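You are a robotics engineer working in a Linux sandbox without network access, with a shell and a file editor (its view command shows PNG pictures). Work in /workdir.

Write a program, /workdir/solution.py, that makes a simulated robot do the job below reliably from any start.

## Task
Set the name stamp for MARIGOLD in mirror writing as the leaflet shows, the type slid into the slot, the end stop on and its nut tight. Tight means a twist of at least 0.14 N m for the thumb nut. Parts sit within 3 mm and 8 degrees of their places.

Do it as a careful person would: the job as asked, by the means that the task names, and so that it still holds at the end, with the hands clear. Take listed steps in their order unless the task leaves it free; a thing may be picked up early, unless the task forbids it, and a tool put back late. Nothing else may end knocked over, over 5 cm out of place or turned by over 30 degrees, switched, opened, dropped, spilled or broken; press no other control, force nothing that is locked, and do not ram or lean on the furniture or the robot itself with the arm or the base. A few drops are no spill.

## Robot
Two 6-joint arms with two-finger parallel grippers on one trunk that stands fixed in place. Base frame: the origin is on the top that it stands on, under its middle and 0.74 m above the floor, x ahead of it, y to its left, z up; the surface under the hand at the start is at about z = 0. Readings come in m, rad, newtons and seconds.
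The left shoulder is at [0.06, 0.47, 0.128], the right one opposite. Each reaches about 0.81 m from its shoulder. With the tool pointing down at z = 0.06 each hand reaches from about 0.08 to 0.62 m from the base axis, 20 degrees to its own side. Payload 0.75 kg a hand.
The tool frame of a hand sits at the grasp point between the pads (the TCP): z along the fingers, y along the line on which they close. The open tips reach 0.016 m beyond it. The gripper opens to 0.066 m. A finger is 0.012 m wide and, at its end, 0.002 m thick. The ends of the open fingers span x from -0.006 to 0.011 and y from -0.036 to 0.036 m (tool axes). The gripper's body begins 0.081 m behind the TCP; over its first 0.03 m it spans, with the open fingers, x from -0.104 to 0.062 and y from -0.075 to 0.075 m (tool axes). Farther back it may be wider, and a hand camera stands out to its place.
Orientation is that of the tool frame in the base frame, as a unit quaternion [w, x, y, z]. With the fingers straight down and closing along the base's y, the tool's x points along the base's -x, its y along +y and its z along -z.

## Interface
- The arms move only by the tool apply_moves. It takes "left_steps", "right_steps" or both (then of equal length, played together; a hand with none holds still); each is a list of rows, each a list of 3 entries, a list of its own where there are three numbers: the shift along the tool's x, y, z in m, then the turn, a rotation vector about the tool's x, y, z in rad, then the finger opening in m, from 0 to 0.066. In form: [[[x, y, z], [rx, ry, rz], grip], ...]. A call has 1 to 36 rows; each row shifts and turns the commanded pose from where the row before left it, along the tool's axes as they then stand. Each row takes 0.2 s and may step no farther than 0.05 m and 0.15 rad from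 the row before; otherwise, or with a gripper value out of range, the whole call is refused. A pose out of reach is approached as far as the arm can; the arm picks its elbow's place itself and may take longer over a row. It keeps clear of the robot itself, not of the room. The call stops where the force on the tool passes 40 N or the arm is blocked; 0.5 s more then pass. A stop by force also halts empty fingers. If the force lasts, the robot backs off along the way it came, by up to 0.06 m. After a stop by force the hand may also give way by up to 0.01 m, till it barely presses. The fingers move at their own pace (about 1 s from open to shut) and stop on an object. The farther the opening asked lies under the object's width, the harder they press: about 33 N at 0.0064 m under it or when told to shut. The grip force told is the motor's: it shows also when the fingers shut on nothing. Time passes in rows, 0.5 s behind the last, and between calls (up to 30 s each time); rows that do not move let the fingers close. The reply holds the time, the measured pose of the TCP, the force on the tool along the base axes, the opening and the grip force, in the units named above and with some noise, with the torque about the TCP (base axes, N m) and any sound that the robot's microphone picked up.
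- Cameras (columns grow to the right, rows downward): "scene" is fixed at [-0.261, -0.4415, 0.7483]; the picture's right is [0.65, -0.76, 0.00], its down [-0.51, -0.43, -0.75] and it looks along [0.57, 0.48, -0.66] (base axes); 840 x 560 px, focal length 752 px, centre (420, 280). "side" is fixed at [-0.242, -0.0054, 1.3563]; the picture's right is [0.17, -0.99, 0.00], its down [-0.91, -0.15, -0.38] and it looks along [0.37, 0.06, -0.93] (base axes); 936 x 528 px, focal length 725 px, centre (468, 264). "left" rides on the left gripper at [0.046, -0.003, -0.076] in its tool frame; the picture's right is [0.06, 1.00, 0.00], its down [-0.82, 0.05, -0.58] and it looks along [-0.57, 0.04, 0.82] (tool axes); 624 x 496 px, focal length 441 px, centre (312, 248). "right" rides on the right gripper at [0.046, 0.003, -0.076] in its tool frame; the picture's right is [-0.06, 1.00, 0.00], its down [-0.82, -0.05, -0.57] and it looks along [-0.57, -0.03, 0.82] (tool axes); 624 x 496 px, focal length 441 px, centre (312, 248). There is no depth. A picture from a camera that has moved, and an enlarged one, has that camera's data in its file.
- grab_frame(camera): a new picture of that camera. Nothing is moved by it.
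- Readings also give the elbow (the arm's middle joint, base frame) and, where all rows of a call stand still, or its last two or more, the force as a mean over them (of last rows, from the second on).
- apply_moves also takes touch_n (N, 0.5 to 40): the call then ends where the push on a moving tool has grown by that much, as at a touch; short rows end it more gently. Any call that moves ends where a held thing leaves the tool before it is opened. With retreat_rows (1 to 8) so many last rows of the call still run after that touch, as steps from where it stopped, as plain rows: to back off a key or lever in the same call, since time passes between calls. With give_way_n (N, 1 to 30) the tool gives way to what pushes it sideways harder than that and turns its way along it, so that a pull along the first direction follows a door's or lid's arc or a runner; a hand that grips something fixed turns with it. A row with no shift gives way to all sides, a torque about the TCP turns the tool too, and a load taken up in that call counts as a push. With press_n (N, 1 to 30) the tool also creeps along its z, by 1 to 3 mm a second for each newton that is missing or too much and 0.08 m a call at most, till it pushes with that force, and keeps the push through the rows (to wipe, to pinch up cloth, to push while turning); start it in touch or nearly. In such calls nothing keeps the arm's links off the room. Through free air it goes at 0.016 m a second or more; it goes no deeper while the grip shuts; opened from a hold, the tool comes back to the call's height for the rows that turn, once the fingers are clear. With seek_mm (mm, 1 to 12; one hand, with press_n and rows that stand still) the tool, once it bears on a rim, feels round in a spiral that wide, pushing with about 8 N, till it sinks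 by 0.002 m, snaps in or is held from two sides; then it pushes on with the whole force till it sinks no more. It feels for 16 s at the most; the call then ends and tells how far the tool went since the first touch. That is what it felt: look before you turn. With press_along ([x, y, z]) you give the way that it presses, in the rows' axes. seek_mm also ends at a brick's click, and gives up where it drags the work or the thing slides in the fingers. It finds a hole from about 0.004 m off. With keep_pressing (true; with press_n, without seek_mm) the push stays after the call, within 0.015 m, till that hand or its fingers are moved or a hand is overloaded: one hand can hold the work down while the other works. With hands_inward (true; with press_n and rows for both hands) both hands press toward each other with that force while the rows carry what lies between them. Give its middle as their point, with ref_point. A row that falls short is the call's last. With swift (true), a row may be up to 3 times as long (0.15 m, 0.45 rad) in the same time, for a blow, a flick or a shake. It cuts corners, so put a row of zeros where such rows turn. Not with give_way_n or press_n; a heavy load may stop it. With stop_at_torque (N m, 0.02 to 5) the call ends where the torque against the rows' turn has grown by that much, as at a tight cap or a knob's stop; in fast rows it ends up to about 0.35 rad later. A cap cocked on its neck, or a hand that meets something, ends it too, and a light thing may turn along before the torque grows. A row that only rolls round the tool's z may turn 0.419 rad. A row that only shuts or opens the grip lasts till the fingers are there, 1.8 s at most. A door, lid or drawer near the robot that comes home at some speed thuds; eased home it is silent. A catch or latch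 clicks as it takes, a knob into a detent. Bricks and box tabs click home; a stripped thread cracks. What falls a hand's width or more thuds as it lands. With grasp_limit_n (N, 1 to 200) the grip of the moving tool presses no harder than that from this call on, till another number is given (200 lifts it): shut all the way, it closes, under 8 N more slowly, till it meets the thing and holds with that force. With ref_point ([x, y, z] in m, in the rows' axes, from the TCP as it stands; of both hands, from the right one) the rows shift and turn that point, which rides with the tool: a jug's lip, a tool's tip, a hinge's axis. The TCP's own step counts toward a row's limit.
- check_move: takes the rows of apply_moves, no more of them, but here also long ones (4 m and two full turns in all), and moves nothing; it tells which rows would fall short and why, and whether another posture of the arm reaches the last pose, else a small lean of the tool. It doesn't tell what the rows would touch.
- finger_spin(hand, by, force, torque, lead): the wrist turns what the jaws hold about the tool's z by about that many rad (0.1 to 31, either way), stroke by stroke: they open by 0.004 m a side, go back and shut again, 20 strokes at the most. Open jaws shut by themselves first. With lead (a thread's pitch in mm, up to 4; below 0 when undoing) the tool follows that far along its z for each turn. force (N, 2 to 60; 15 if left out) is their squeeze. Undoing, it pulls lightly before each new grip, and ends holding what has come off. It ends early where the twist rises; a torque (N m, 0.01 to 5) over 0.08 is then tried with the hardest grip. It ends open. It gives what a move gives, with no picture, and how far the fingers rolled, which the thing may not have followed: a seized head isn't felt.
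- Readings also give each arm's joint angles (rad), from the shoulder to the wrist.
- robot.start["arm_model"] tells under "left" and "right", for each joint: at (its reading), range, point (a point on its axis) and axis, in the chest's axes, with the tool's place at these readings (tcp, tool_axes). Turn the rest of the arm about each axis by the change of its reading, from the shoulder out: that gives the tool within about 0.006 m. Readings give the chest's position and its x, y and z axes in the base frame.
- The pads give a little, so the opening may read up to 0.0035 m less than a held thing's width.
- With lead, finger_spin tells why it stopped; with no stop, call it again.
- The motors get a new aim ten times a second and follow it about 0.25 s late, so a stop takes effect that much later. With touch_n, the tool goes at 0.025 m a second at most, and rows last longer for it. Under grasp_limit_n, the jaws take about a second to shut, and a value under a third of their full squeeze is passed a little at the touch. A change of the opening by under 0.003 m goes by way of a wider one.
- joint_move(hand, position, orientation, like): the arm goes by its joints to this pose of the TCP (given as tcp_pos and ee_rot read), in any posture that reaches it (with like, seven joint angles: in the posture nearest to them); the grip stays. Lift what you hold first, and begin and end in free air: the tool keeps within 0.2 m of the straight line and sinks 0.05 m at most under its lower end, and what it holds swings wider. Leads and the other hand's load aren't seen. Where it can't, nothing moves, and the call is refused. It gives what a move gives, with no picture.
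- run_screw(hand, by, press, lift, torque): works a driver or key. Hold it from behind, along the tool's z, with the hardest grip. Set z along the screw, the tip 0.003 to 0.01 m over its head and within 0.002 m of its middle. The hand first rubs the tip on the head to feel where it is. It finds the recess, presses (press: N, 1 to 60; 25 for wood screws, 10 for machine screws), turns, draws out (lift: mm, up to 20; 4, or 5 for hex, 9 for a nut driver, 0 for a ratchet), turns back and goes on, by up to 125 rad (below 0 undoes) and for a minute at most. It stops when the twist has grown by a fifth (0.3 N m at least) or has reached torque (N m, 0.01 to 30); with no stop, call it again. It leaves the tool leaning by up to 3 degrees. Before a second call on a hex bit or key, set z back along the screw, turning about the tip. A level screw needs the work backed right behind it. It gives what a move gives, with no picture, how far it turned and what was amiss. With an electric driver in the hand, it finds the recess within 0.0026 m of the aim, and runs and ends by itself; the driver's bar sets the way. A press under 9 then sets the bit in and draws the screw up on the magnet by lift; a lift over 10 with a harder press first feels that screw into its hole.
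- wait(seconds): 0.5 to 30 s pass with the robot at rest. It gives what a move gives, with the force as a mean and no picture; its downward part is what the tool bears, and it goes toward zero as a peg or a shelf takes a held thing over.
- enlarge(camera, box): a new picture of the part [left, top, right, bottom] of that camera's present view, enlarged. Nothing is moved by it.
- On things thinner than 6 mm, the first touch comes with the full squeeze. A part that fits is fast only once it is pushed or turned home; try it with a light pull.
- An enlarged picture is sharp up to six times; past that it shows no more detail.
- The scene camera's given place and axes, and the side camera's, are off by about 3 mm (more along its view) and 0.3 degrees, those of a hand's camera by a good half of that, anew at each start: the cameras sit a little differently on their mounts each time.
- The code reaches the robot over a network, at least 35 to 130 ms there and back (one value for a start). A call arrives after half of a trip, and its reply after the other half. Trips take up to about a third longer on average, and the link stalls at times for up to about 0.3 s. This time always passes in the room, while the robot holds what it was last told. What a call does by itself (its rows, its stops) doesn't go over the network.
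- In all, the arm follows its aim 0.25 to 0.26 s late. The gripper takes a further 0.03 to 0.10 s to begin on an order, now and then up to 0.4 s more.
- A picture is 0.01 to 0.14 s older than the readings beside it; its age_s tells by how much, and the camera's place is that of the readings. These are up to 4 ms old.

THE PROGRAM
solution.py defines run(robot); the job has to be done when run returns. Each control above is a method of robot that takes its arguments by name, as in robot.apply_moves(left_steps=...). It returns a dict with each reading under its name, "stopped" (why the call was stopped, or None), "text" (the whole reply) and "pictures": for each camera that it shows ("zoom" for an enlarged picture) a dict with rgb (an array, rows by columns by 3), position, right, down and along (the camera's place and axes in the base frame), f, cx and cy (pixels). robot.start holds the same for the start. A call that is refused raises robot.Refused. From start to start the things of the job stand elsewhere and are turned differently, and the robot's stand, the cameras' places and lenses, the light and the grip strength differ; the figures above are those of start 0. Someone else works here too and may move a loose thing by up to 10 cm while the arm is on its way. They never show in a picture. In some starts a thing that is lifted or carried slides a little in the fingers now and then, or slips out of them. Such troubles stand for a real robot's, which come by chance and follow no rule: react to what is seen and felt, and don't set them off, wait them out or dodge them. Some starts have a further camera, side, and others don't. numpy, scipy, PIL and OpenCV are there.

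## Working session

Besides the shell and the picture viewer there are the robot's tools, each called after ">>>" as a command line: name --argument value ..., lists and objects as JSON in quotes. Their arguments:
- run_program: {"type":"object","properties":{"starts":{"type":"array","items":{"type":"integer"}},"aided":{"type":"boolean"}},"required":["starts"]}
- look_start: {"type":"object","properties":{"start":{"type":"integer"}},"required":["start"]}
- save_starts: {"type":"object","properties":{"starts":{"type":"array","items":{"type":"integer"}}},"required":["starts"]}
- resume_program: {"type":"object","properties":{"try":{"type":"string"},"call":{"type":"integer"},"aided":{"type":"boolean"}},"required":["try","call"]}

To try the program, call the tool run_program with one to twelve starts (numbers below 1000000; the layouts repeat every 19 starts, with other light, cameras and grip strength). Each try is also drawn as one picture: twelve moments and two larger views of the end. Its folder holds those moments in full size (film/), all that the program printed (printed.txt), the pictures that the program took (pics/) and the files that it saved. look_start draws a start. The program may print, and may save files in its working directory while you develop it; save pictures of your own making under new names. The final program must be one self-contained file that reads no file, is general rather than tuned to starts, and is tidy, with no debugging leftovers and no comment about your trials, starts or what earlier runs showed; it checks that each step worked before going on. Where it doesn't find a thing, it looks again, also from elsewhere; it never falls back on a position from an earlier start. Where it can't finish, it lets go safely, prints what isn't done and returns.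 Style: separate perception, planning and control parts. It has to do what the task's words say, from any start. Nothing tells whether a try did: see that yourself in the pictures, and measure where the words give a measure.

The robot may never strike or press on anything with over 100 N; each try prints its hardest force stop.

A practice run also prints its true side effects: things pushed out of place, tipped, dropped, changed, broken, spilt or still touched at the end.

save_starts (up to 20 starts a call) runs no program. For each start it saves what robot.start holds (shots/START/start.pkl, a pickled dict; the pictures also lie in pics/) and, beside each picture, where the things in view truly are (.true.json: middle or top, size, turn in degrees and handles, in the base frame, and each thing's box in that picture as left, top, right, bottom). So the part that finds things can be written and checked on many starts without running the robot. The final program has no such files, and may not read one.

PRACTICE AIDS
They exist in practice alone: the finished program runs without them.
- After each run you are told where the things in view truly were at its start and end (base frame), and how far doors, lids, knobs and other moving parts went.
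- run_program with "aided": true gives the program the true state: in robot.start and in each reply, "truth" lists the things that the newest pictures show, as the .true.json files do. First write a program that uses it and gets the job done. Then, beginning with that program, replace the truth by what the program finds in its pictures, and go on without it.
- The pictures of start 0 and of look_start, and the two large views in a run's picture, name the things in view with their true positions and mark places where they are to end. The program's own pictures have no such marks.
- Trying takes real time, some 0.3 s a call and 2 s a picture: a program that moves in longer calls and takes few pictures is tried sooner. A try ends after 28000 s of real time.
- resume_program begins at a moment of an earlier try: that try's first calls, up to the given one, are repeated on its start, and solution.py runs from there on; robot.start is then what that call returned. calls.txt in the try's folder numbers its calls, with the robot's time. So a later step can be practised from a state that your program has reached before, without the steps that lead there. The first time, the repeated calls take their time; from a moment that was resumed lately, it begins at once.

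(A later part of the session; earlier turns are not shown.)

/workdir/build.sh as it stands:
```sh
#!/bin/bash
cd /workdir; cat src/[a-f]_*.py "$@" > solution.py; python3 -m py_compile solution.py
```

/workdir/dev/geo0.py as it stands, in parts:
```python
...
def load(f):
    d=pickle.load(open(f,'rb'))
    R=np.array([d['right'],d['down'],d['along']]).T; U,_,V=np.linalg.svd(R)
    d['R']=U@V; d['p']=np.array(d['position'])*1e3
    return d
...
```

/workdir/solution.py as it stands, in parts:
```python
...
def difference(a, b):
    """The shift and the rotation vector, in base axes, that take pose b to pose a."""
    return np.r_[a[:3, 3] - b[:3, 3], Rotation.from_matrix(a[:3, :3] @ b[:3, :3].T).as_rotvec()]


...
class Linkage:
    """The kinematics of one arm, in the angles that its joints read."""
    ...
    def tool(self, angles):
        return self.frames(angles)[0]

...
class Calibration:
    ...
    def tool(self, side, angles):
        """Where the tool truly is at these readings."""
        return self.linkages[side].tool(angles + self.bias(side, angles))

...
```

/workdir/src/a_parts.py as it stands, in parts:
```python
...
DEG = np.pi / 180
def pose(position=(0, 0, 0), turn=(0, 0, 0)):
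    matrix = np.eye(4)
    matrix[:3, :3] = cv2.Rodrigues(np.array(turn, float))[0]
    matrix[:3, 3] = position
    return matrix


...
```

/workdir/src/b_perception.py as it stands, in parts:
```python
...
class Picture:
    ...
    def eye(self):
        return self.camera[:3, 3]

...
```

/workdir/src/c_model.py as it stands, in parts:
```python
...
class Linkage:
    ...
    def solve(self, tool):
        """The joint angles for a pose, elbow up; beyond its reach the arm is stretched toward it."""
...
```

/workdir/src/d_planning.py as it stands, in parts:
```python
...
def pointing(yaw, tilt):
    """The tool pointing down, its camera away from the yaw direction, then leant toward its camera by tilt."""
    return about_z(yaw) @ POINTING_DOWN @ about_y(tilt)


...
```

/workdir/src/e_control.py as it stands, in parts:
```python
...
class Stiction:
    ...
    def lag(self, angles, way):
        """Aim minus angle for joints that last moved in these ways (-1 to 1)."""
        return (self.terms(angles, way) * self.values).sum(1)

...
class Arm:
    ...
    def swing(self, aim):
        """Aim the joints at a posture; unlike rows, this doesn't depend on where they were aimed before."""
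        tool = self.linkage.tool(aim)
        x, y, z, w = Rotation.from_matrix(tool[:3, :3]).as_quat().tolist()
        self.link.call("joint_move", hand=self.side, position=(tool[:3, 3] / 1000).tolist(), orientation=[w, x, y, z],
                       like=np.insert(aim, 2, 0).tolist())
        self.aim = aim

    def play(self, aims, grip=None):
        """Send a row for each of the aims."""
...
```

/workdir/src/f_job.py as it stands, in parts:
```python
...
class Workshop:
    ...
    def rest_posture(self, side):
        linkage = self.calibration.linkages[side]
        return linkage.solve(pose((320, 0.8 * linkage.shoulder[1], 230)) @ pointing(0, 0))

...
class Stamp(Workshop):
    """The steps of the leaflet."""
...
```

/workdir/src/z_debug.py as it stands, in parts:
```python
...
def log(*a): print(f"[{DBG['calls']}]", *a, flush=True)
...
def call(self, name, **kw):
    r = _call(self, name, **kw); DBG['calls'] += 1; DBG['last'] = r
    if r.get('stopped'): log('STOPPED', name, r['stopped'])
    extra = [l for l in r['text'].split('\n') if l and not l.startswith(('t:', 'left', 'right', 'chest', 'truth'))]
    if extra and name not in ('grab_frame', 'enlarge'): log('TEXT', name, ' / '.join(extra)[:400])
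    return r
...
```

View /workdir/tmp/a.png

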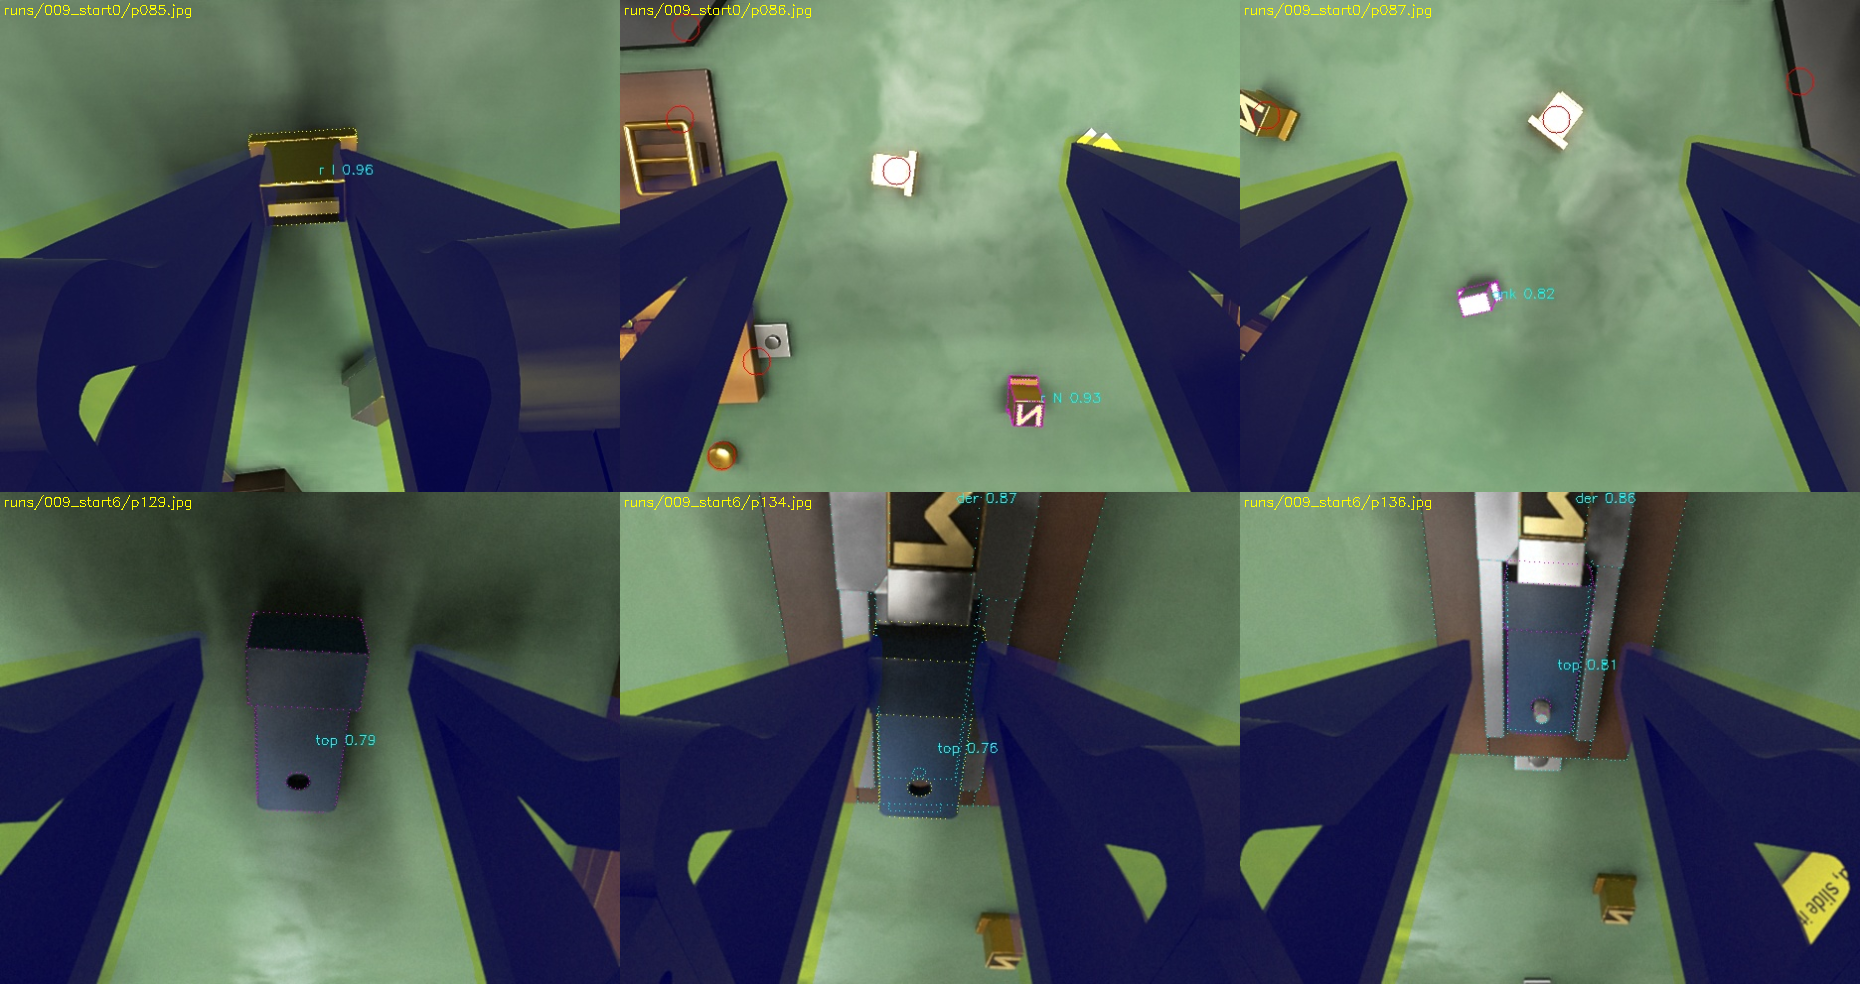

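```bash
cd /workdir && cat > tmp/l1.py <<'EOF'
import pickle,glob,numpy as np,sys
np.set_printoptions(precision=2,suppress=True,linewidth=200)
for f in sorted(glob.glob(sys.argv[1]+'*/lags.pkl')):
    S=pickle.load(open(f,'rb'))
    for left in (True,False):
        s=[x for x in S if x[0]==left]
        A=np.array([x[1] for x in s]);W=np.array([x[2] for x in s]);L=np.array([x[3] for x in s])-A;G=np.array([x[4] for x in s]);Pr=np.array([x[5] for x in s])
        out=[]
        for j in range(6):
            m=W[:,j]!=0
            X=np.c_[np.ones(m.sum()),G[m,j],W[m,j],W[m,j]*abs(G[m,j])]
            c=np.linalg.solve(X.T@X+np.diag([1e-3,.05,1e-3,.05]),X.T@L[m,j]*1e3)
            out.append(f"{c} r{np.std(X@c-L[m,j]*1e3):.1f}/{np.sqrt(np.mean((Pr[m,j]-L[m,j])**2))*1e3:.1f}")
        print(f[5:16],'L' if left else 'R',len(s),' '.join(out))
print('w range',G.min(0),G.max(0))
EOF
python3 tmp/l1.py runs/009; grep -h "settle" runs/009_start*/printed.txt | awk '{print $(NF-2)}' | sort | uniq -c;  grep -h "glide by \(grip\|lower_into\|rise\)" runs/009_start6/printed.txt | cut -c1-120 | head -40
```

```text
009_start0/ L 51 [-0.97  0.    2.42  0.  ] r3.1/3.3 [-1.47 -2.74  1.81  1.53] r5.4/6.0 [-38.34   8.82  38.99  -9.37] r11.5/12.3 [ -0.5  -11.57   1.36   5.52] r2.6/3.2 [  0.7  -34.03   4.62 -25.08] r5.9/6.7 [-3.02  0.    3.36  0.  ] r5.2/5.7
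009_start0/ R 35 [0.89 0.   2.5  0.  ] r2.0/2.1 [-0.96 -2.09  1.91  1.74] r5.9/6.7 [ 29.17 -11.42 -36.3   12.28] r10.9/12.1 [ -0.34 -12.85   2.13   2.11] r1.9/2.7 [ 2.61 15.93  4.29 20.86] r6.5/7.3 [1.54 0.   2.47 0.  ] r3.0/3.3
009_start3/ L 42 [-0.42  0.    2.96  0.  ] r2.8/3.0 [-1.3  -2.48  4.56  1.27] r4.5/5.1 [ 5.81 -3.82  5.52  0.29] r8.1/8.8 [ 0.07 -7.1   1.97  0.99] r2.0/2.3 [-0.87  9.64  4.34  1.7 ] r5.3/5.7 [ 0.44 -0.    4.93 -0.  ] r3.4/3.7
009_start3/ R 60 [-1.91  0.    2.62  0.  ] r3.9/4.2 [-3.79 -1.9  -6.31  2.9 ] r6.0/7.2 [ 34.59 -13.34 -38.79  14.04] r11.9/13.6 [ 1.11 -6.29  2.21  2.57] r2.8/3.1 [ 4.05 22.04  5.1   2.53] r7.2/8.0 [-0.6  -0.    2.99  0.  ] r3.7/3.9
009_start6/ L 42 [-0.68  0.    2.46  0.  ] r2.0/2.1 [-0.34 -2.35  0.14  1.95] r3.7/4.7 [12.39 -6.06  3.17  0.78] r7.6/8.4 [-0.81 -5.26  1.28  7.64] r2.0/2.5 [-0.57  5.81  3.52 -2.92] r4.3/4.6 [-0.56 -0.    3.56  0.  ] r2.9/3.1
009_start6/ R 62 [0.8  0.   2.77 0.  ] r2.8/3.0 [-15.21  -0.45   0.47   1.66] r10.1/10.8 [ 37.52 -12.65 -30.37  10.76] r8.5/9.3 [ 0.07 -6.97  0.66 12.81] r2.0/2.7 [-1.3  21.5   2.8  26.36] r9.7/10.2 [0.61 0.   3.77 0.  ] r3.3/3.4
w range [ 0.    3.24  3.02 -0.2  -0.25 -0.  ] [0.   9.76 4.01 0.27 0.27 0.  ]
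      8 n=0
     16 n=1
     29 n=10
      7 n=2
      8 n=3
      3 n=4
      2 n=5
      3 n=6
      2 n=7
      3 n=8
      2 n=9
[64]       glide by grip err [-0.9 -0.1 -1. ] [0.  0.1 0.2] F [-5.3 -5.1  1. ]
[66]       glide by grip err [-0.7 -0.4 -0.7] [-0.   0.2  0. ] F [ 0.2 -0.6  2.5]
[71]       glide by rise err [0.2 0.2 1.5] [ 0.2 -0.3  0.2] F [ 0.4 -0.7 -4.6]
[74]       glide by lower_into err [-1.3  0.5  0.1] [-0.  -0.2  0. ] F [0.7 1.1 4.5]
[82]       glide by lower_into err [-0.2 -1.2 -3.3] [-0.3 -0.1 -0. ] F [0.5 0.  8.4]
[89]       glide by rise err [ 0.1  0.6 -0.4] [-0.   0.2 -0.2] F [-2.4 -4.2  0.6]
[93]       glide by grip err [0.3 0.2 1.2] [-0.  -0.6  0.5] F [0.8 0.1 3. ]
[95]       glide by grip err [-0.9 -0.8  0.7] [ 0.1 -0.  -0.1] F [-6.5 -4.2  2.1]
[100]       glide by rise err [ 0.7 -0.   1.7] [ 0.2 -0.3  0.1] F [ 1.5  0.9 -5.8]
[103]       glide by lower_into err [0.3 0.2 1.3] [-0.  -0.1  0. ] F [1.6 1.8 3.1]
[105]       glide by lower_into err [-0.5 -1.6 -3.4] [-0.7  0.1 -0.1] F [1.3 0.  8.1]
[112]       glide by rise err [0.6 0.4 0.3] [ 0.1 -0.1 -0.1] F [ -8.7 -15.3  -2.2]
[117]       glide by grip err [0.3 1.  0.3] [ 0.1 -0.3 -0. ] F [ 0.9 -0.7  2.1]
[119]       glide by grip err [-0.9  0.4 -1. ] [-0. -0. -0.] F [ 0.5 -1.6  3. ]
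[124]       glide by rise err [ 0.9 -0.5  0.3] [-0.1 -0.3  0.1] F [ 0.9 -1.9 -4.3]
[127]       glide by lower_into err [-0.6 -0.   1.8] [-0.2 -0.   0.1] F [  9.8 -17.9   0.7]
[159]       glide by lower_into err [-0.2  0.  -0.3] [0.  0.2 0. ] F [  9.5 -17.3  -0.8]
[166]       glide by rise err [ 0.8 -2.1 -0.5] [-0.1 -0.1 -0.2] F [ 0.1 -0.8 -4.3]
[171]       glide by grip err [0.9 1.1 0.7] [ 0.4 -0.  -0.2] F [1.4 0.3 3.3]
[173]       glide by grip err [0.1 1.4 1. ] [ 0.1 -0.2  0. ] F [1.5 0.1 3.1]
[177]       glide by rise err [-0.2  0.3  0.7] [ 0.4 -0.1 -0.1] F [-0.4 -0.1 -6. ]
[180]       glide by lower_into err [0.  1.4 1.6] [ 0.5 -0.2  0. ] F [0.4 0.6 2. ]
[197]       glide by lower_into err [-0.6 -0.4 -2.7] [-0.4  0.   0.4] F [-0.8 -1.2  9.3]
[204]       glide by rise err [ 2.8  5.1 -2. ] [-0.2  0.1  0.3] F [-0.2  0.6 -4.3]
[208]       glide by grip err [-1.1  0.7  0.1] [-0.1 -0.3  0.1] F [0.6 0.2 3.7]
[210]       glide by grip err [0.1 0.7 0.6] [0.  0.  0.3] F [-0.7 -0.4  2.5]
[215]       glide by rise err [ 0.4 -0.5  0. ] [ 0.2 -0.2  0.1] F [ 0.6  0.5 -5.8]
[218]       glide by lower_into err [-1.1  1.5  1.4] [-0.1 -0.3  0.4] F [0.5 1.4 2.4]
[227]       glide by lower_into err [-0.1 -0.1 -2.6] [-0.2  0.1 -0.1] F [-5.  -6.3  6.1]
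[234]       glide by rise err [0.7 0.7 1.1] [ 0.1 -0.1 -0.2] F [-1.8 -2.9  1.4]
[238]       glide by grip err [-0.5 -0.2  0.4] [ 0.  -0.1  0. ] F [ 3.9 15.  -0.6]
[240]       glide by grip err [-0.9 -0.4  0.9] [ 0.1 -0.  -0. ] F [0.8 1.9 2.5]
[244]       glide by rise err [ 0.1 -0.   1.8] [ 0.3 -0.1 -0.1] F [ 0.   1.2 -5. ]
[247]       glide by lower_into err [0.5 0.4 2.1] [-0.1 -0.2  0.3] F [ 0.1 -1.   1.9]
[249]       glide by lower_into err [-0.7 -0.1 -3.2] [ 0. -0.  0.] F [-0.8 -2.   9.4]
[256]       glide by rise err [-0.3 -0.7  0.1] [-0.2  0.   0.4] F [ -8.5 -14.8  -3.5]
[261]       glide by grip err [ 0.  -0.5  0.1] [0.1 0.  0.2] F [ 0.8 -0.9  3.8]
[263]       glide by grip err [ 0.6 -0.4 -0.4] [0.  0.1 0.4] F [ 1.  -0.4  3.6]
[267]       glide by rise err [ 1.4 -1.5  1.3] [-0.1 -0.   0. ] F [ 0.2 -0.2 -6.2]
[270]       glide by lower_into err [ 0.2 -1.8  4.6] [-0.4 -0.   0. ] F [-7.4 13.8 -2.3]
```

```bash
cd /workdir && cat > tmp/l2.py <<'EOF'
import pickle,glob,numpy as np,sys
sys.path.insert(0,'.')
from solution import *
np.set_printoptions(precision=0,suppress=True,linewidth=200)
S=pickle.load(open('runs/009_start6/lags.pkl','rb'))
K=Linkage('right')
for left,a,w,aim,g,pr in S:
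    if left: continue
    print(np.round(a*100), ''.join('-0+'[int(x)+1] for x in w), (aim-a)*1e3, 'w',np.round(g[1:3]*10), 'tool',K.tool(a)[:3,3], difference(K.tool(aim),K.tool(a))[:3])
EOF
python3 tmp/l2.py
```

```text
[103.  79.  55.  -0. 182. -55.] ++-0+- [  2.  -5. -26.   2.   9.  -1.] w [87. 36.] tool [343.  -4. 169.] [-1.  2. 10.]
[102.  55. 112.   2. 146. 132.] 0-++-+ [ -2. -29. -11.  -1.   3.   4.] w [79. 37.] tool [323. -34. 126.] [ 2.  1. 18.]
[106.  83.  76.  13. 130. 264.] ++-+-+ [  3.  -7. -16.   3.  -3.   5.] w [92. 39.] tool [336.  74.  88.] [-0.  4. 10.]
[ 94.  45. 145.   9. 113. 252.] --+--- [ -2. -31.  -1.  -2.  -1.  -4.] w [73. 36.] tool [336. -63.  79.] [ 2.  1. 16.]
[121.  70.  59. -12. 180. 122.] ++--+- [  3. -13.  -4.  -2.  -3.  -5.] w [84. 36.] tool [272.  25. 206.] [-1.  0.  8.]
[106.  84.  73.  13. 133. -48.] -+++-- [-2. -9. -0.  4. -7. -3.] w [92. 39.] tool [335.  76.  88.] [2. 1. 6.]
[ 96.  47. 142.   8. 114. -61.] --+--- [ -4. -32.  -3.   2.  -0.  -3.] w [74. 36.] tool [335. -56.  78.] [ 3.  1. 17.]
[ 103.   85.   54.    0.  174. -154.] ++--+- [  3.  -4. -22.   1.   7.  -3.] w [90. 37.] tool [347.  13. 137.] [-1.  2.  9.]
[  96.   60.   79.  -39.  170. -168.] --+--- [  2. -44.  16.  -6. -11.   2.] w [81. 37.] tool [420. -86. 212.] [-2. -3. 19.]
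[  77.   15.  148.  -34.  169. -103.] --++0+ [ -2. -28.   1.   3.  -3.   5.] w [57. 36.] tool [ 372. -260.  212.] [-1. -2. 10.]
[112. -12. 181. -26. 173. -68.] +-++++ [  6. -19.  -1.   3.   5.   7.] w [40. 35.] tool [ 222. -253.  211.] [-3. -1.  5.]
[153. -13. 182. -11. 182. -27.] +00+++ [ 10. -14.  -1.  -1.  -0.  10.] w [39. 35.] tool [  93. -224.  213.] [-2. -1.  4.]
[139.  45. 103.  14. 201.  42.] -+-+++ [  1.  -6. -10.   4.  -1.   6.] w [72. 35.] tool [109. -59. 213.] [-1.  1.  5.]
[109.  58.  82.  14. 210.  39.] -+-0+- [ -0.  -9. -14.  -2.   2.   4.] w [77. 34.] tool [241. -69. 211.] [1. 0. 7.]
[ 67.  51. 141.  33. 104. 208.] --++-+ [ -1. -34.   2.   5. -10.   5.] w [76. 37.] tool [ 433. -102.   71.] [ 2.  2. 18.]
[ 68.  57. 140.  35.  99. 204.] 0+0+-- [  4.  -6. -12.   6.  -4.  -8.] w [78. 36.] tool [435. -92.  46.] [2. 5. 8.]
[ 69.  55. 135.  34. 106. 208.] 0---++ [  3. -38. -14.  -1.   1.   1.] w [78. 37.] tool [432. -87.  69.] [ 3.  5. 25.]
[ 89.  36. 164.  29.  87. 235.] +-+--+ [  5. -32.   1.  -1.  -6.   6.] w [68. 36.] tool [335. -62.  75.] [-0.  3. 16.]
[ 89.  39. 166.  29.  83. 235.] 0++0-0 [ 8. -7.  3. -5. -7.  9.] w [69. 35.] tool [336. -62.  60.] [-2.  2.  3.]
[108. 110.  24.  16. 149. 271.] 0+-0++ [  1.  13. -59.  -1.  25.  12.] w [98. 39.] tool [335. 116.  90.] [ 0.  2. 11.]
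[ 62.  30. 175.  25.  79. 248.] --++-- [ -6. -33.   6.   7.  -6.  -7.] w [65. 35.] tool [ 423. -164.   70.] [ 2. -1. 15.]
[ 63.  36. 175.  26.  73. 250.] 0+00-0 [ 5. -8.  4.  0. -9. -3.] w [67. 34.] tool [ 425. -158.   44.] [-0.  2.  3.]
[ 64.  34. 170.  24.  82. 250.] 0---++ [  3. -35. -16.  -0.   2.   2.] w [67. 36.] tool [ 426. -153.   68.] [ 4.  5. 22.]
[ 89.  36. 164.  30.  86. 234.] ++-++- [  2.  -4. -17.   2.   1.  -3.] w [68. 36.] tool [333. -59.  76.] [2. 5. 8.]
[ 89.  40. 165.  30.  83. 235.] 0+00-0 [ 2. -6. -2. -3. -1.  7.] w [69. 35.] tool [335. -59.  57.] [0. 1. 4.]
[107.  96.  51.  17. 138. 268.] 00-0++ [  1.  -7. -19.  -3.   2.   7.] w [95. 39.] tool [334. 103.  91.] [ 1.  2. 11.]
[ 35. -28. 186.  -0. 157.  35.] --+-+- [ -6. -17.   0.   0.  -3.  -2.] w [33. 37.] tool [ 318. -376.  231.] [-0. -2.  5.]
[102.  14. 194.  11.  90. -52.] ++++-- [ 4. -7.  2.  1. -7. -4.] w [54. 34.] tool [ 249. -124.   73.] [-1.  2.  2.]
[103.  19. 197.  12.  82. -53.] 0++0-0 [ 2. -5.  0.  7. -9. -5.] w [55. 32.] tool [ 249. -121.   47.] [-0.  3.  2.]
[103.  16. 193.  12.  89. -52.] 0--0++ [  4. -31. -12.   2.  -4.   5.] w [55. 34.] tool [ 249. -118.   70.] [ 2.  6. 16.]
[ 95.  46. 144.  12. 110. -63.] -+-0+- [ -1.  -7. -19.  -0.  -4.   3.] w [74. 36.] tool [333. -53.  75.] [4. 5. 9.]
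[ 95.  48. 146.  12. 106. -63.] 0++0-0 [  2.  -9.   2.   7. -12.  -5.] w [74. 36.] tool [334. -53.  58.] [-0.  3.  4.]
[108. 103.  33.   9. 164. -43.] 0-00++ [   1.   29. -149.    3.   68.    5.] w [95. 38.] tool [332.  75.  97.] [ 1.  4. 28.]
[125.  26. 176.  10. 109. 186.] +-+0-+ [  7. -22. -10.  -2.   2.   5.] w [61. 34.] tool [174. -72.  74.] [-1.  4. 12.]
[125.  31. 178.  11. 102. 186.] 0++0-0 [10. -4. -1. -6. -4. 12.] w [62. 33.] tool [172. -69.  47.] [-2.  2.  2.]
[126.  28. 174.  10. 109. 188.] 0--0+0 [  4. -33. -11.  -4.  -3.   4.] w [62. 34.] tool [169. -65.  73.] [ 1.  6. 17.]
[ 96.  49. 139.   6. 118. 256.] -+--++ [  1.  -5. -21.  -5.   2.   6.] w [75. 36.] tool [334. -56.  77.] [4. 5. 9.]
[ 96.  51. 141.   6. 114. 256.] 0++0-0 [10. -7. -4. -7. -2.  5.] w [76. 36.] tool [335. -55.  60.] [-2.  4.  4.]
[108. 109.  23.   4. 176. 270.] 0+-0+0 [  2.   6. -46.   0.  17.   9.] w [95. 37.] tool [335.  59.  92.] [-0.  2. 10.]
[133.  79.  87.   6. 154.  79.] +-++-- [  4. -43.   6.  -1.  -5.  -4.] w [88. 37.] tool [179.  60.  73.] [-2.  2. 22.]
[133.  79.  96.   6. 145.  80.] 00+0-0 [  5. -39.   3.  -3.  -6.   6.] w [87. 37.] tool [177.  57.  47.] [-1.  4. 20.]
[133.  78.  90.   6. 152.  81.] 0--0+0 [  3. -44. -11.  -2.  -3.   7.] w [87. 37.] tool [175.  57.  69.] [-0.  5. 27.]
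[ 96.  48. 140.   7. 117. 256.] --+0-+ [ -1. -34.  -1.  -1.  -4.   0.] w [75. 36.] tool [334. -58.  76.] [ 2.  2. 17.]
[ 96.  51. 142.   6. 113. 256.] 0++0-0 [ 5. -7. -5. -6.  1.  4.] w [75. 36.] tool [334. -57.  57.] [-0.  2.  5.]
[106.  88.  64.   4. 156. 269.] 00-0+0 [  1.  -7. -16.  -2.   5.  -1.] w [92. 38.] tool [335.  42.  93.] [1. 2. 9.]
[ 35. -27. 185.   0. 156.  35.] --+-0- [ -4. -21.   2.  -2.  -5.  -5.] w [33. 38.] tool [ 320. -375.  231.] [-1. -2.  5.]
[ 76.  -2. 213.   1. 102. 176.] +++0-+ [ -5.  -9.  10.  -3. -13.  -3.] w [43. 32.] tool [ 286. -253.   75.] [ 1. -2.  0.]
[ 76.   3. 218.   0.  92. 176.] 0++0-0 [-6. -6.  2. -1. -6. -8.] w [44. 30.] tool [ 286. -256.   47.] [ 2. -1.  1.]
[ 75.  -1. 214.   0. 101. 175.] 0--0+0 [ -2. -25. -13.   1.  -1.  -1.] w [43. 32.] tool [ 287. -257.   71.] [ 5.  4. 11.]
[ 99.  56. 127.   1. 131. 260.] ++-0++ [  3. -15.  -8.  -2.  -5.   0.] w [78. 36.] tool [334. -52.  76.] [ 1.  4. 10.]
[ 99.  57. 130.   1. 126. 260.] 00+0-0 [ 6. -8.  1. -7. -2. -1.] w [78. 36.] tool [334. -51.  59.] [-1.  1.  4.]
[105.  84.  71.   0. 161. 267.] 00-0+0 [  3. -44.  -6.  -4.   1.   1.] w [90. 37.] tool [336.  16.  91.] [ 0.  2. 26.]
[125.  71. 101.   0. 142. 110.] +-+0-- [  4. -44.   8.  -3. -10.  -4.] w [85. 37.] tool [230.  41.  74.] [-1.  2. 21.]
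[125.  72. 108.   0. 133. 108.] 00+0-- [ 4. -6. -4. -4.  1. -4.] w [85. 37.] tool [229.  41.  47.] [-1.  2.  4.]
[125.  71. 102.  -0. 141. 109.] 0--0+0 [ -1. -42. -11.  -4.  -1.  -1.] w [85. 37.] tool [228.  41.  70.] [ 3.  4. 26.]
[ 99.  55. 129.   1. 130. 260.] --+0-+ [ -2. -34.  -9.  -4.   1.   4.] w [78. 36.] tool [333. -53.  74.] [ 3.  2. 19.]
[ 99.  57. 130.   1. 126. 260.] 0+00-0 [ 2. -5. -2. -4. -0. -4.] w [78. 36.] tool [334. -51.  58.] [0. 1. 3.]
[104.  74.  90.   0. 152. 266.] 0--0+0 [ -0. -38. -22.   0.   7.   1.] w [86. 37.] tool [335.  -3.  89.] [ 2.  3. 27.]
[127.  72.  64.  14. 181. 135.] +--++- [  4. -40.  -5.  -2.  -5.  -8.] w [85. 36.] tool [191.  44. 182.] [-2. -0. 22.]
[124.  65.  76. -10. 180. -83.] --+-0- [ -2. -36.  -3.  -3.  -3.  -6.] w [82. 37.] tool [242.   8. 179.] [ 1. -2. 19.]
[ 128.   32.  134.   -9.  109. -284.] +-+0-- [  2. -32.  -0.  -0.  -5.  -3.] w [70. 40.] tool [224.  30. 184.] [-1. -1. 17.]
[ 35. -28. 186.   0. 157.  35.] --++++ [ -6. -14.  -3.   2.  -4.  -2.] w [32. 37.] tool [ 317. -376.  231.] [ 0. -1.  5.]
```

```bash
cd /workdir && grep -h nudge runs/008_start0/printed.txt | sed -n '1,60p' | cut -c1-130; grep -h settle runs/009_start6/printed.txt | cut -c1-100 | head -30
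```

```text
[66]       nudge [ 1.3 -4.3  8. ] [-0.9 -0.2 -0. ] lag [ 0.5 -7.5 -7.   3.6  2.  -4.2]
[67]       nudge [ 1.9 -4.5  8. ] [-1.  -0.4 -0.1] lag [  0.5 -23.9 -13.9   0.6  -0.   -4.2]
[68]       nudge [ 1.5 -2.8  7.4] [-0.6 -0.2  0.3] lag [  0.5 -31.8 -19.1  -3.8   1.4   2.8]
[69]       nudge [0.6 0.6 1.9] [ 0.2 -0.   0.1] lag [ -3.2 -32.4 -17.9  -4.6   5.2   0.5]
[70]       nudge [-0.1  1.4 -0.1] [ 0.3 -0.   0. ] lag [ -2.2 -32.7 -15.   -6.    6.5   0.5]
[79]       nudge [ -1.5  10.7 -19.5] [-0.8  2.2 -1.6] lag [ -1.2  33.5 -10.9  -1.2   3.4   0.2]
[80]       nudge [ -0.3   3.6 -13.3] [-1.9  1.  -0.5] lag [-2.  27.   5.1  0.6 -0.8  0. ]
[81]       nudge [ 0.1  2.8 -9.9] [-1.7  0.3 -0.4] lag [-2.5 27.   4.6 -0.2 -3.8 -5.8]
[82]       nudge [ 0.6  0.9 -2.7] [-1.8  0.2  0.1] lag [ -3.7  27.  -10.4   4.8   7.3  -0.6]
[83]       nudge [ 0.9 -0.1  1.3] [-1.6 -0.4  0.2] lag [-1.3 27.  -6.6 -1.7  1.7  5. ]
[84]       nudge [-1.1  2.4 -9. ] [-0.3  0.1 -0.2] lag [ -1.6   2.9 -10.6   1.4   2.4   1. ]
[85]       nudge [ 1.  -0.4 -2.4] [-0.8 -0.4 -0.1] lag [-1.6 10.1 -8.9 -0.6  2.9 -3.8]
[86]       nudge [ 1.7 -1.8  2.8] [-0.9 -0.4 -0.3] lag [ -1.6  14.1 -15.3  -0.6   6.3  -6.6]
[87]       nudge [ -1.2   2.  -11.3] [0.9 0.6 0.2] lag [ -1.    6.4 -17.3  -3.6   2.    1.6]
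[88]       nudge [ -1.3   1.3 -10.2] [ 0.7  0.5 -0.2] lag [-1.  15.9  9.4 -2.4 -4.5 -2.1]
[107]       nudge [ -2.6   1.  -10. ] [ 0.8  0.8 -0.2] lag [ 0.1 21.8  0.3 14.8 -1.8 -8.3]
[108]       nudge [-0.2  0.7 -7.9] [0.7 0.8 0.1] lag [-0.4 27.   4.6 20.2 -5.3 -8.3]
[109]       nudge [ 1.2  1.3 -6.5] [ 0.9  0.4 -0. ] lag [-3.  27.   4.6 15.5 -4.6 -8.3]
[110]       nudge [-1.6 -0.4 -2.9] [0.3 1.1 0.2] lag [ -4.3  21.    8.6  10.  -10.3  -6.3]
[111]       nudge [-1.8  0.4 -2. ] [ 0.5  1.1 -0.2] lag [-4.3 23.9  7.2 16.5 -6.8 -3.5]
[120]       nudge [ 0.6 -0.5 -6. ] [-0.2 -0.1 -0. ] lag [ -2.7  17.  -10.8   0.9   2.8  -1.6]
[121]       nudge [ 0.7 -0.7  0.4] [-0.2 -0.1  0. ] lag [ -2.7  24.3 -17.1   0.9  11.   -1.3]
[122]       nudge [-1.2  2.9 -4.4] [0.7 0.4 0.1] lag [-2.7 22.3  1.9  0.9 -5.2 -0.3]
[141]       nudge [  0.3   1.1 -10.4] [ 1.5  0.6 -0.2] lag [-4.4 35.8 -7.3  0.1  3.5 -6. ]
[142]       nudge [-0.3  0.8 -7.7] [1.9 1.  0.2] lag [-5.2 27.  -0.   0.2  0.4 -4.5]
[143]       nudge [-0.4  0.6 -6.6] [2.  1.2 0.3] lag [-5.2 27.   3.7  2.2 -5.  -4.5]
[144]       nudge [-0.5  0.7 -5. ] [2.4 1.2 0.2] lag [-3.2 27.   0.2 -0.2  1.3 -2.5]
[145]       nudge [ 0.3 -0.8 -3.2] [2.3 1.1 0.2] lag [-3.2 27.  -1.6 -0.2 -0.6 -2.5]
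[155]       nudge [ -1.9   0.8 -11.8] [1.4 0.3 0.2] lag [ 1.9 24.3 -4.3 -1.1  2.8  1. ]
[156]       nudge [-0.2 -1.3 -3.4] [0.8 0.2 0.1] lag [  2.6  27.  -14.5  -1.4  10.3   4.2]
[157]       nudge [-0.5 -1.8  0.8] [0.7 0.3 0. ] lag [ 3.5 27.  -9.1 -1.2  7.1  6.1]
[177]       nudge [3.4 4.1 5.1] [ 0.9 -1.  -0. ] lag [  5.   -6.9  -2.2  -7.  -10.3   7.2]
[178]       nudge [2.7 2.  5.3] [ 0.5 -0.7  0.1] lag [  3.  -20.9 -12.1  -7.8  -5.    5.2]
[179]       nudge [1.6 2.3 4.1] [ 0.6 -0.7  0. ] lag [ -1.5 -26.9 -12.6  -8.4  -3.7   5.2]
[180]       nudge [0.4 2.3 3.7] [ 0.6 -0.4 -0.1] lag [ -1.5 -31.5 -14.7  -3.4  -3.7   5.2]
[189]       nudge [0.3 5.6 7.2] [ 1.2 -0.9  0.3] lag [  6.6 -12.1  -2.4  -2.9  -8.1   5.2]
[190]       nudge [0.6 3.9 7. ] [ 0.8 -0.9 -0.2] lag [  9.7 -22.1 -11.3   1.   -7.8   5.3]
[191]       nudge [-0.1  0.1  4.3] [ 0.2 -0.7  0.1] lag [  8.8 -28.6  -7.4   3.6  -7.5   0.3]
[192]       nudge [0.9 1.2 3.2] [ 0.5 -0.8 -0.1] lag [  9.8 -31.4  -8.3  -4.1  -3.1   3.3]
[193]       nudge [1.  0.7 2.7] [ 0.5 -0.7 -0.3] lag [  8.6 -34.7  -8.1  -2.6  -6.1   4.9]
[194]       nudge [ 2.2 -0.1  2.6] [ 0.5 -0.8 -0.4] lag [  6.6 -37.7  -9.3  -5.6  -8.    7.9]
[68]       settle from [-0.4 -0.7 -1.4] [-0.7  0.2 -0.1] n=1 left 0.7
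[76]       settle from [-1.2  0.1 -3.6] [ 0.1 -0.6  0.1] n=1 left 1.0
[79]       settle from [ 0.5 -0.1 -1.5] [ 0.5 -0.2 -0.1] n=2 left 0.7
[81]       settle from [-0.9  0.3  0.8] [ 0.4 -0.  -0.3] n=1 left 0.6
[97]       settle from [-1.2 -1.  -0.2] [-0.8  0.5  0.4] n=1 left 0.4
[121]       settle from [-0.5  0.6 -1.2] [ 0.5 -0.5  0.1] n=1 left 0.5
[138]       settle from [-1.2  0.3 -3. ] [2.1 0.3 0.2] n=10 left 1.4
[149]       settle from [ 0.5  0.1 -1.4] [0.8 0.8 0. ] n=10 left 4.6
[158]       settle from [-1.4  1.3  0. ] [-1.   0.5  0.1] n=8 left 0.6
[174]       settle from [0.5 0.8 0.9] [ 0.1 -0.1  0.1] n=0 left 0.8
[182]       settle from [ 0.1  1.7 -1.7] [0.5 0.1 0.1] n=1 left 0.7
[193]       settle from [ 0.3  0.4 -0.2] [0.1 0.1 0.1] n=10 left 4.8
[196]       settle from [1.1 1.3 1.8] [-0.1  0.   0.4] n=2 left 0.5
[212]       settle from [-0.4  1.4  1.1] [ 0.1 -0.1  0.5] n=1 left 0.8
[225]       settle from [-0.7  1.2 -1.8] [-0.3 -0.1  0.3] n=6 left 1.0
[241]       settle from [-0.9 -0.4  0.7] [ 0.3 -0.2  0.1] n=0 left 0.9
[264]       settle from [ 0.6  0.  -0.4] [ 0.2 -0.   0.2] n=0 left 0.6
[281]       settle from [ 0.7 -2.2  2.7] [-0.4 -0.3 -0.2] n=10 left 1.4
[298]       settle from [ 0.5 -0.8  0. ] [ 0.  -0.2 -0.3] n=0 left 0.8
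[315]       settle from [-0.1 -0.6 -1.3] [-0.3 -0.1 -0. ] n=10 left 1.8
[324]       settle from [-0.6 -0.9 -1.1] [-0.1 -0.3 -0.3] n=8 left 0.8
[327]       settle from [ 0.2 -0.5 -0.7] [-0.1  0.2 -0. ] n=2 left 1.0
[345]       settle from [ 1.4 -0.1  1.1] [ 0.3 -0.1  0.3] n=3 left 0.7
[362]       settle from [ 0.9 -0.5 -1.8] [-0.2  0.   0.2] n=10 left 4.1
[373]       settle from [-0.3  0.8 -0.2] [ 0.1  0.1 -0. ] n=10 left 0.7
[400]       settle from [-1.   0.5 -1.6] [0.1 0.4 0.2] n=1 left 0.5
[416]       settle from [ 0.7 -0.3 -2.9] [0.1 0.2 0.1] n=9 left 0.6
[427]       settle from [-1.1 -0.1 -2.1] [0.2 0.2 0.1] n=10 left 1.5
[446]       settle from [-0.5  1.2 -0.4] [ 0.3  0.5 -0.1] n=3 left 0.6
[454]       settle from [ 0.1 -0.8 -2.1] [-0.4  0.7 -0.3] n=1 left 0.6
```

```bash
cd /workdir && sed -i 's/^def log(\*a): print(f"\[{DBG\[.calls.\]}\]", \*a, flush=True)/LOG = []\ndef log(*a):\n    if not LOG: LOG.append(open("log.txt", "w"))\n    print(f"[{DBG[\x27calls\x27]}]", *a, file=LOG[0], flush=True)/' src/z_debug.py && sed -i "s/'chest', 'truth'))/'chest', 'truth', 'stops so far', 'stopped in row'))/" src/z_debug.py && grep -n "def log" -A3 src/z_debug.py && cat > src/x3.py <<'EOF'
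def run(robot):
    job = Stamp(robot); arm = job.arms['right']; K = arm.linkage
    a0 = K.solve(pose((335, -55, 110)) @ pointing(90 * DEG, 0)); a0[5] = 2.4
    arm.swing(job.rest_posture('right')); arm.swing(a0 + arm.stiction.lag(a0, 0))
    base = arm.aim.copy(); ref = arm.angles; rec = []
    def go(tag, aim, n=2):
        arm.play([aim] * n); rec.append((tag, aim, arm.angles)); log(tag, (aim - base) * 1e3, (arm.angles - ref) * 1e3)
    for i in range(4): go('still', base)
    for j, step, n in ((4, .0015, 6), (3, .0015, 6), (0, .001, 6), (2, .003, 6), (1, .004, 6)):
        for k in list(range(1, n + 1)) + list(range(n - 1, -n - 1, -1)) + [0]:
            go(f'j{j}', base + np.eye(6)[j] * step * k)
    for i in range(3):
        job.link.call('wait', seconds=3); log('wait', (arm.angles - ref) * 1e3)
    for i in range(5):
        arm.swing(base); log('swing', (arm.angles - ref) * 1e3)
    for j, step, n in ((4, .0015, 6), (0, .001, 6)):
        for k in list(range(1, n + 1)) + list(range(n - 1, -n - 1, -1)) + [0]:
            arm.swing(base + np.eye(6)[j] * step * k); log(f'swing j{j}', (arm.aim - base) * 1e3, (arm.angles - ref) * 1e3)
EOF
./build.sh src/z_debug.py src/x3.py
```

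```text
7:def log(*a):
8-    if not LOG: LOG.append(open("log.txt", "w"))
9-    print(f"[{DBG['calls']}]", *a, file=LOG[0], flush=True)
10-_call = Link.call
```

>>> run_program --starts '[6]'

```text
start 6: the program ran to its end; ended at 151 s after 147 calls; force stops 0; side effects: none; picture: runs/010_start6/film.png
truly, at the start (base frame, m): blank spacer middle [0.405, 0.356, 0.011], turned 45.0 degrees; letter d type middle [0.431, -0.145, 0.013], turned -113.0 degrees; letter l type middle [0.232, 0.201, 0.013], turned 153.0 degrees; letter o type middle [0.251, -0.118, 0.013], turned 88.0 degrees; letter g type middle [0.168, -0.067, 0.013], turned -35.0 degrees; letter i type middle [0.171, 0.051, 0.013], turned 33.0 degrees; letter r type middle [0.263, 0.285, 0.013], turned -74.0 degrees; letter a type middle [0.287, -0.256, 0.013], turned -55.0 degrees; letter m type middle [0.228, 0.039, 0.013], turned 12.0 degrees; blank spacer middle [0.432, -0.076, 0.011], turned 96.0 degrees; end stop middle [0.21, 0.118, 0.01], turned -108.0 degrees; thumb nut middle [0.274, 0.223, 0.007], turned -48.0 degrees; type holder middle [0.335, 0.02, 0.021], turned -90.0 degrees; letter n type middle [0.39, -0.24, 0.013], turned -94.0 degrees; pattern card middle [0.573, -0.151, 0.076], turned -96.0 degrees; letter e type middle [0.39, 0.28, 0.013], turned -87.0 degrees
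truly, at the end (base frame, m): blank spacer middle [0.405, 0.356, 0.011], turned 45.0 degrees; letter d type middle [0.431, -0.145, 0.013], turned -113.0 degrees; letter l type middle [0.232, 0.201, 0.013], turned 153.0 degrees; letter o type middle [0.251, -0.118, 0.013], turned 88.0 degrees; letter g type middle [0.168, -0.067, 0.013], turned -35.0 degrees; letter i type middle [0.171, 0.051, 0.013], turned 33.0 degrees; letter r type middle [0.263, 0.285, 0.013], turned -74.0 degrees; letter a type middle [0.287, -0.256, 0.013], turned -55.0 degrees; letter m type middle [0.228, 0.039, 0.013], turned 12.0 degrees; blank spacer middle [0.432, -0.076, 0.011], turned 96.0 degrees; end stop middle [0.21, 0.118, 0.01], turned -108.0 degrees; thumb nut middle [0.274, 0.223, 0.007], turned -48.0 degrees; type holder middle [0.335, 0.02, 0.021], turned -90.0 degrees; letter n type middle [0.39, -0.24, 0.013], turned -94.0 degrees; pattern card middle [0.573, -0.151, 0.076], turned -96.0 degrees; letter e type middle [0.39, 0.28, 0.013], turned -87.0 degrees
```

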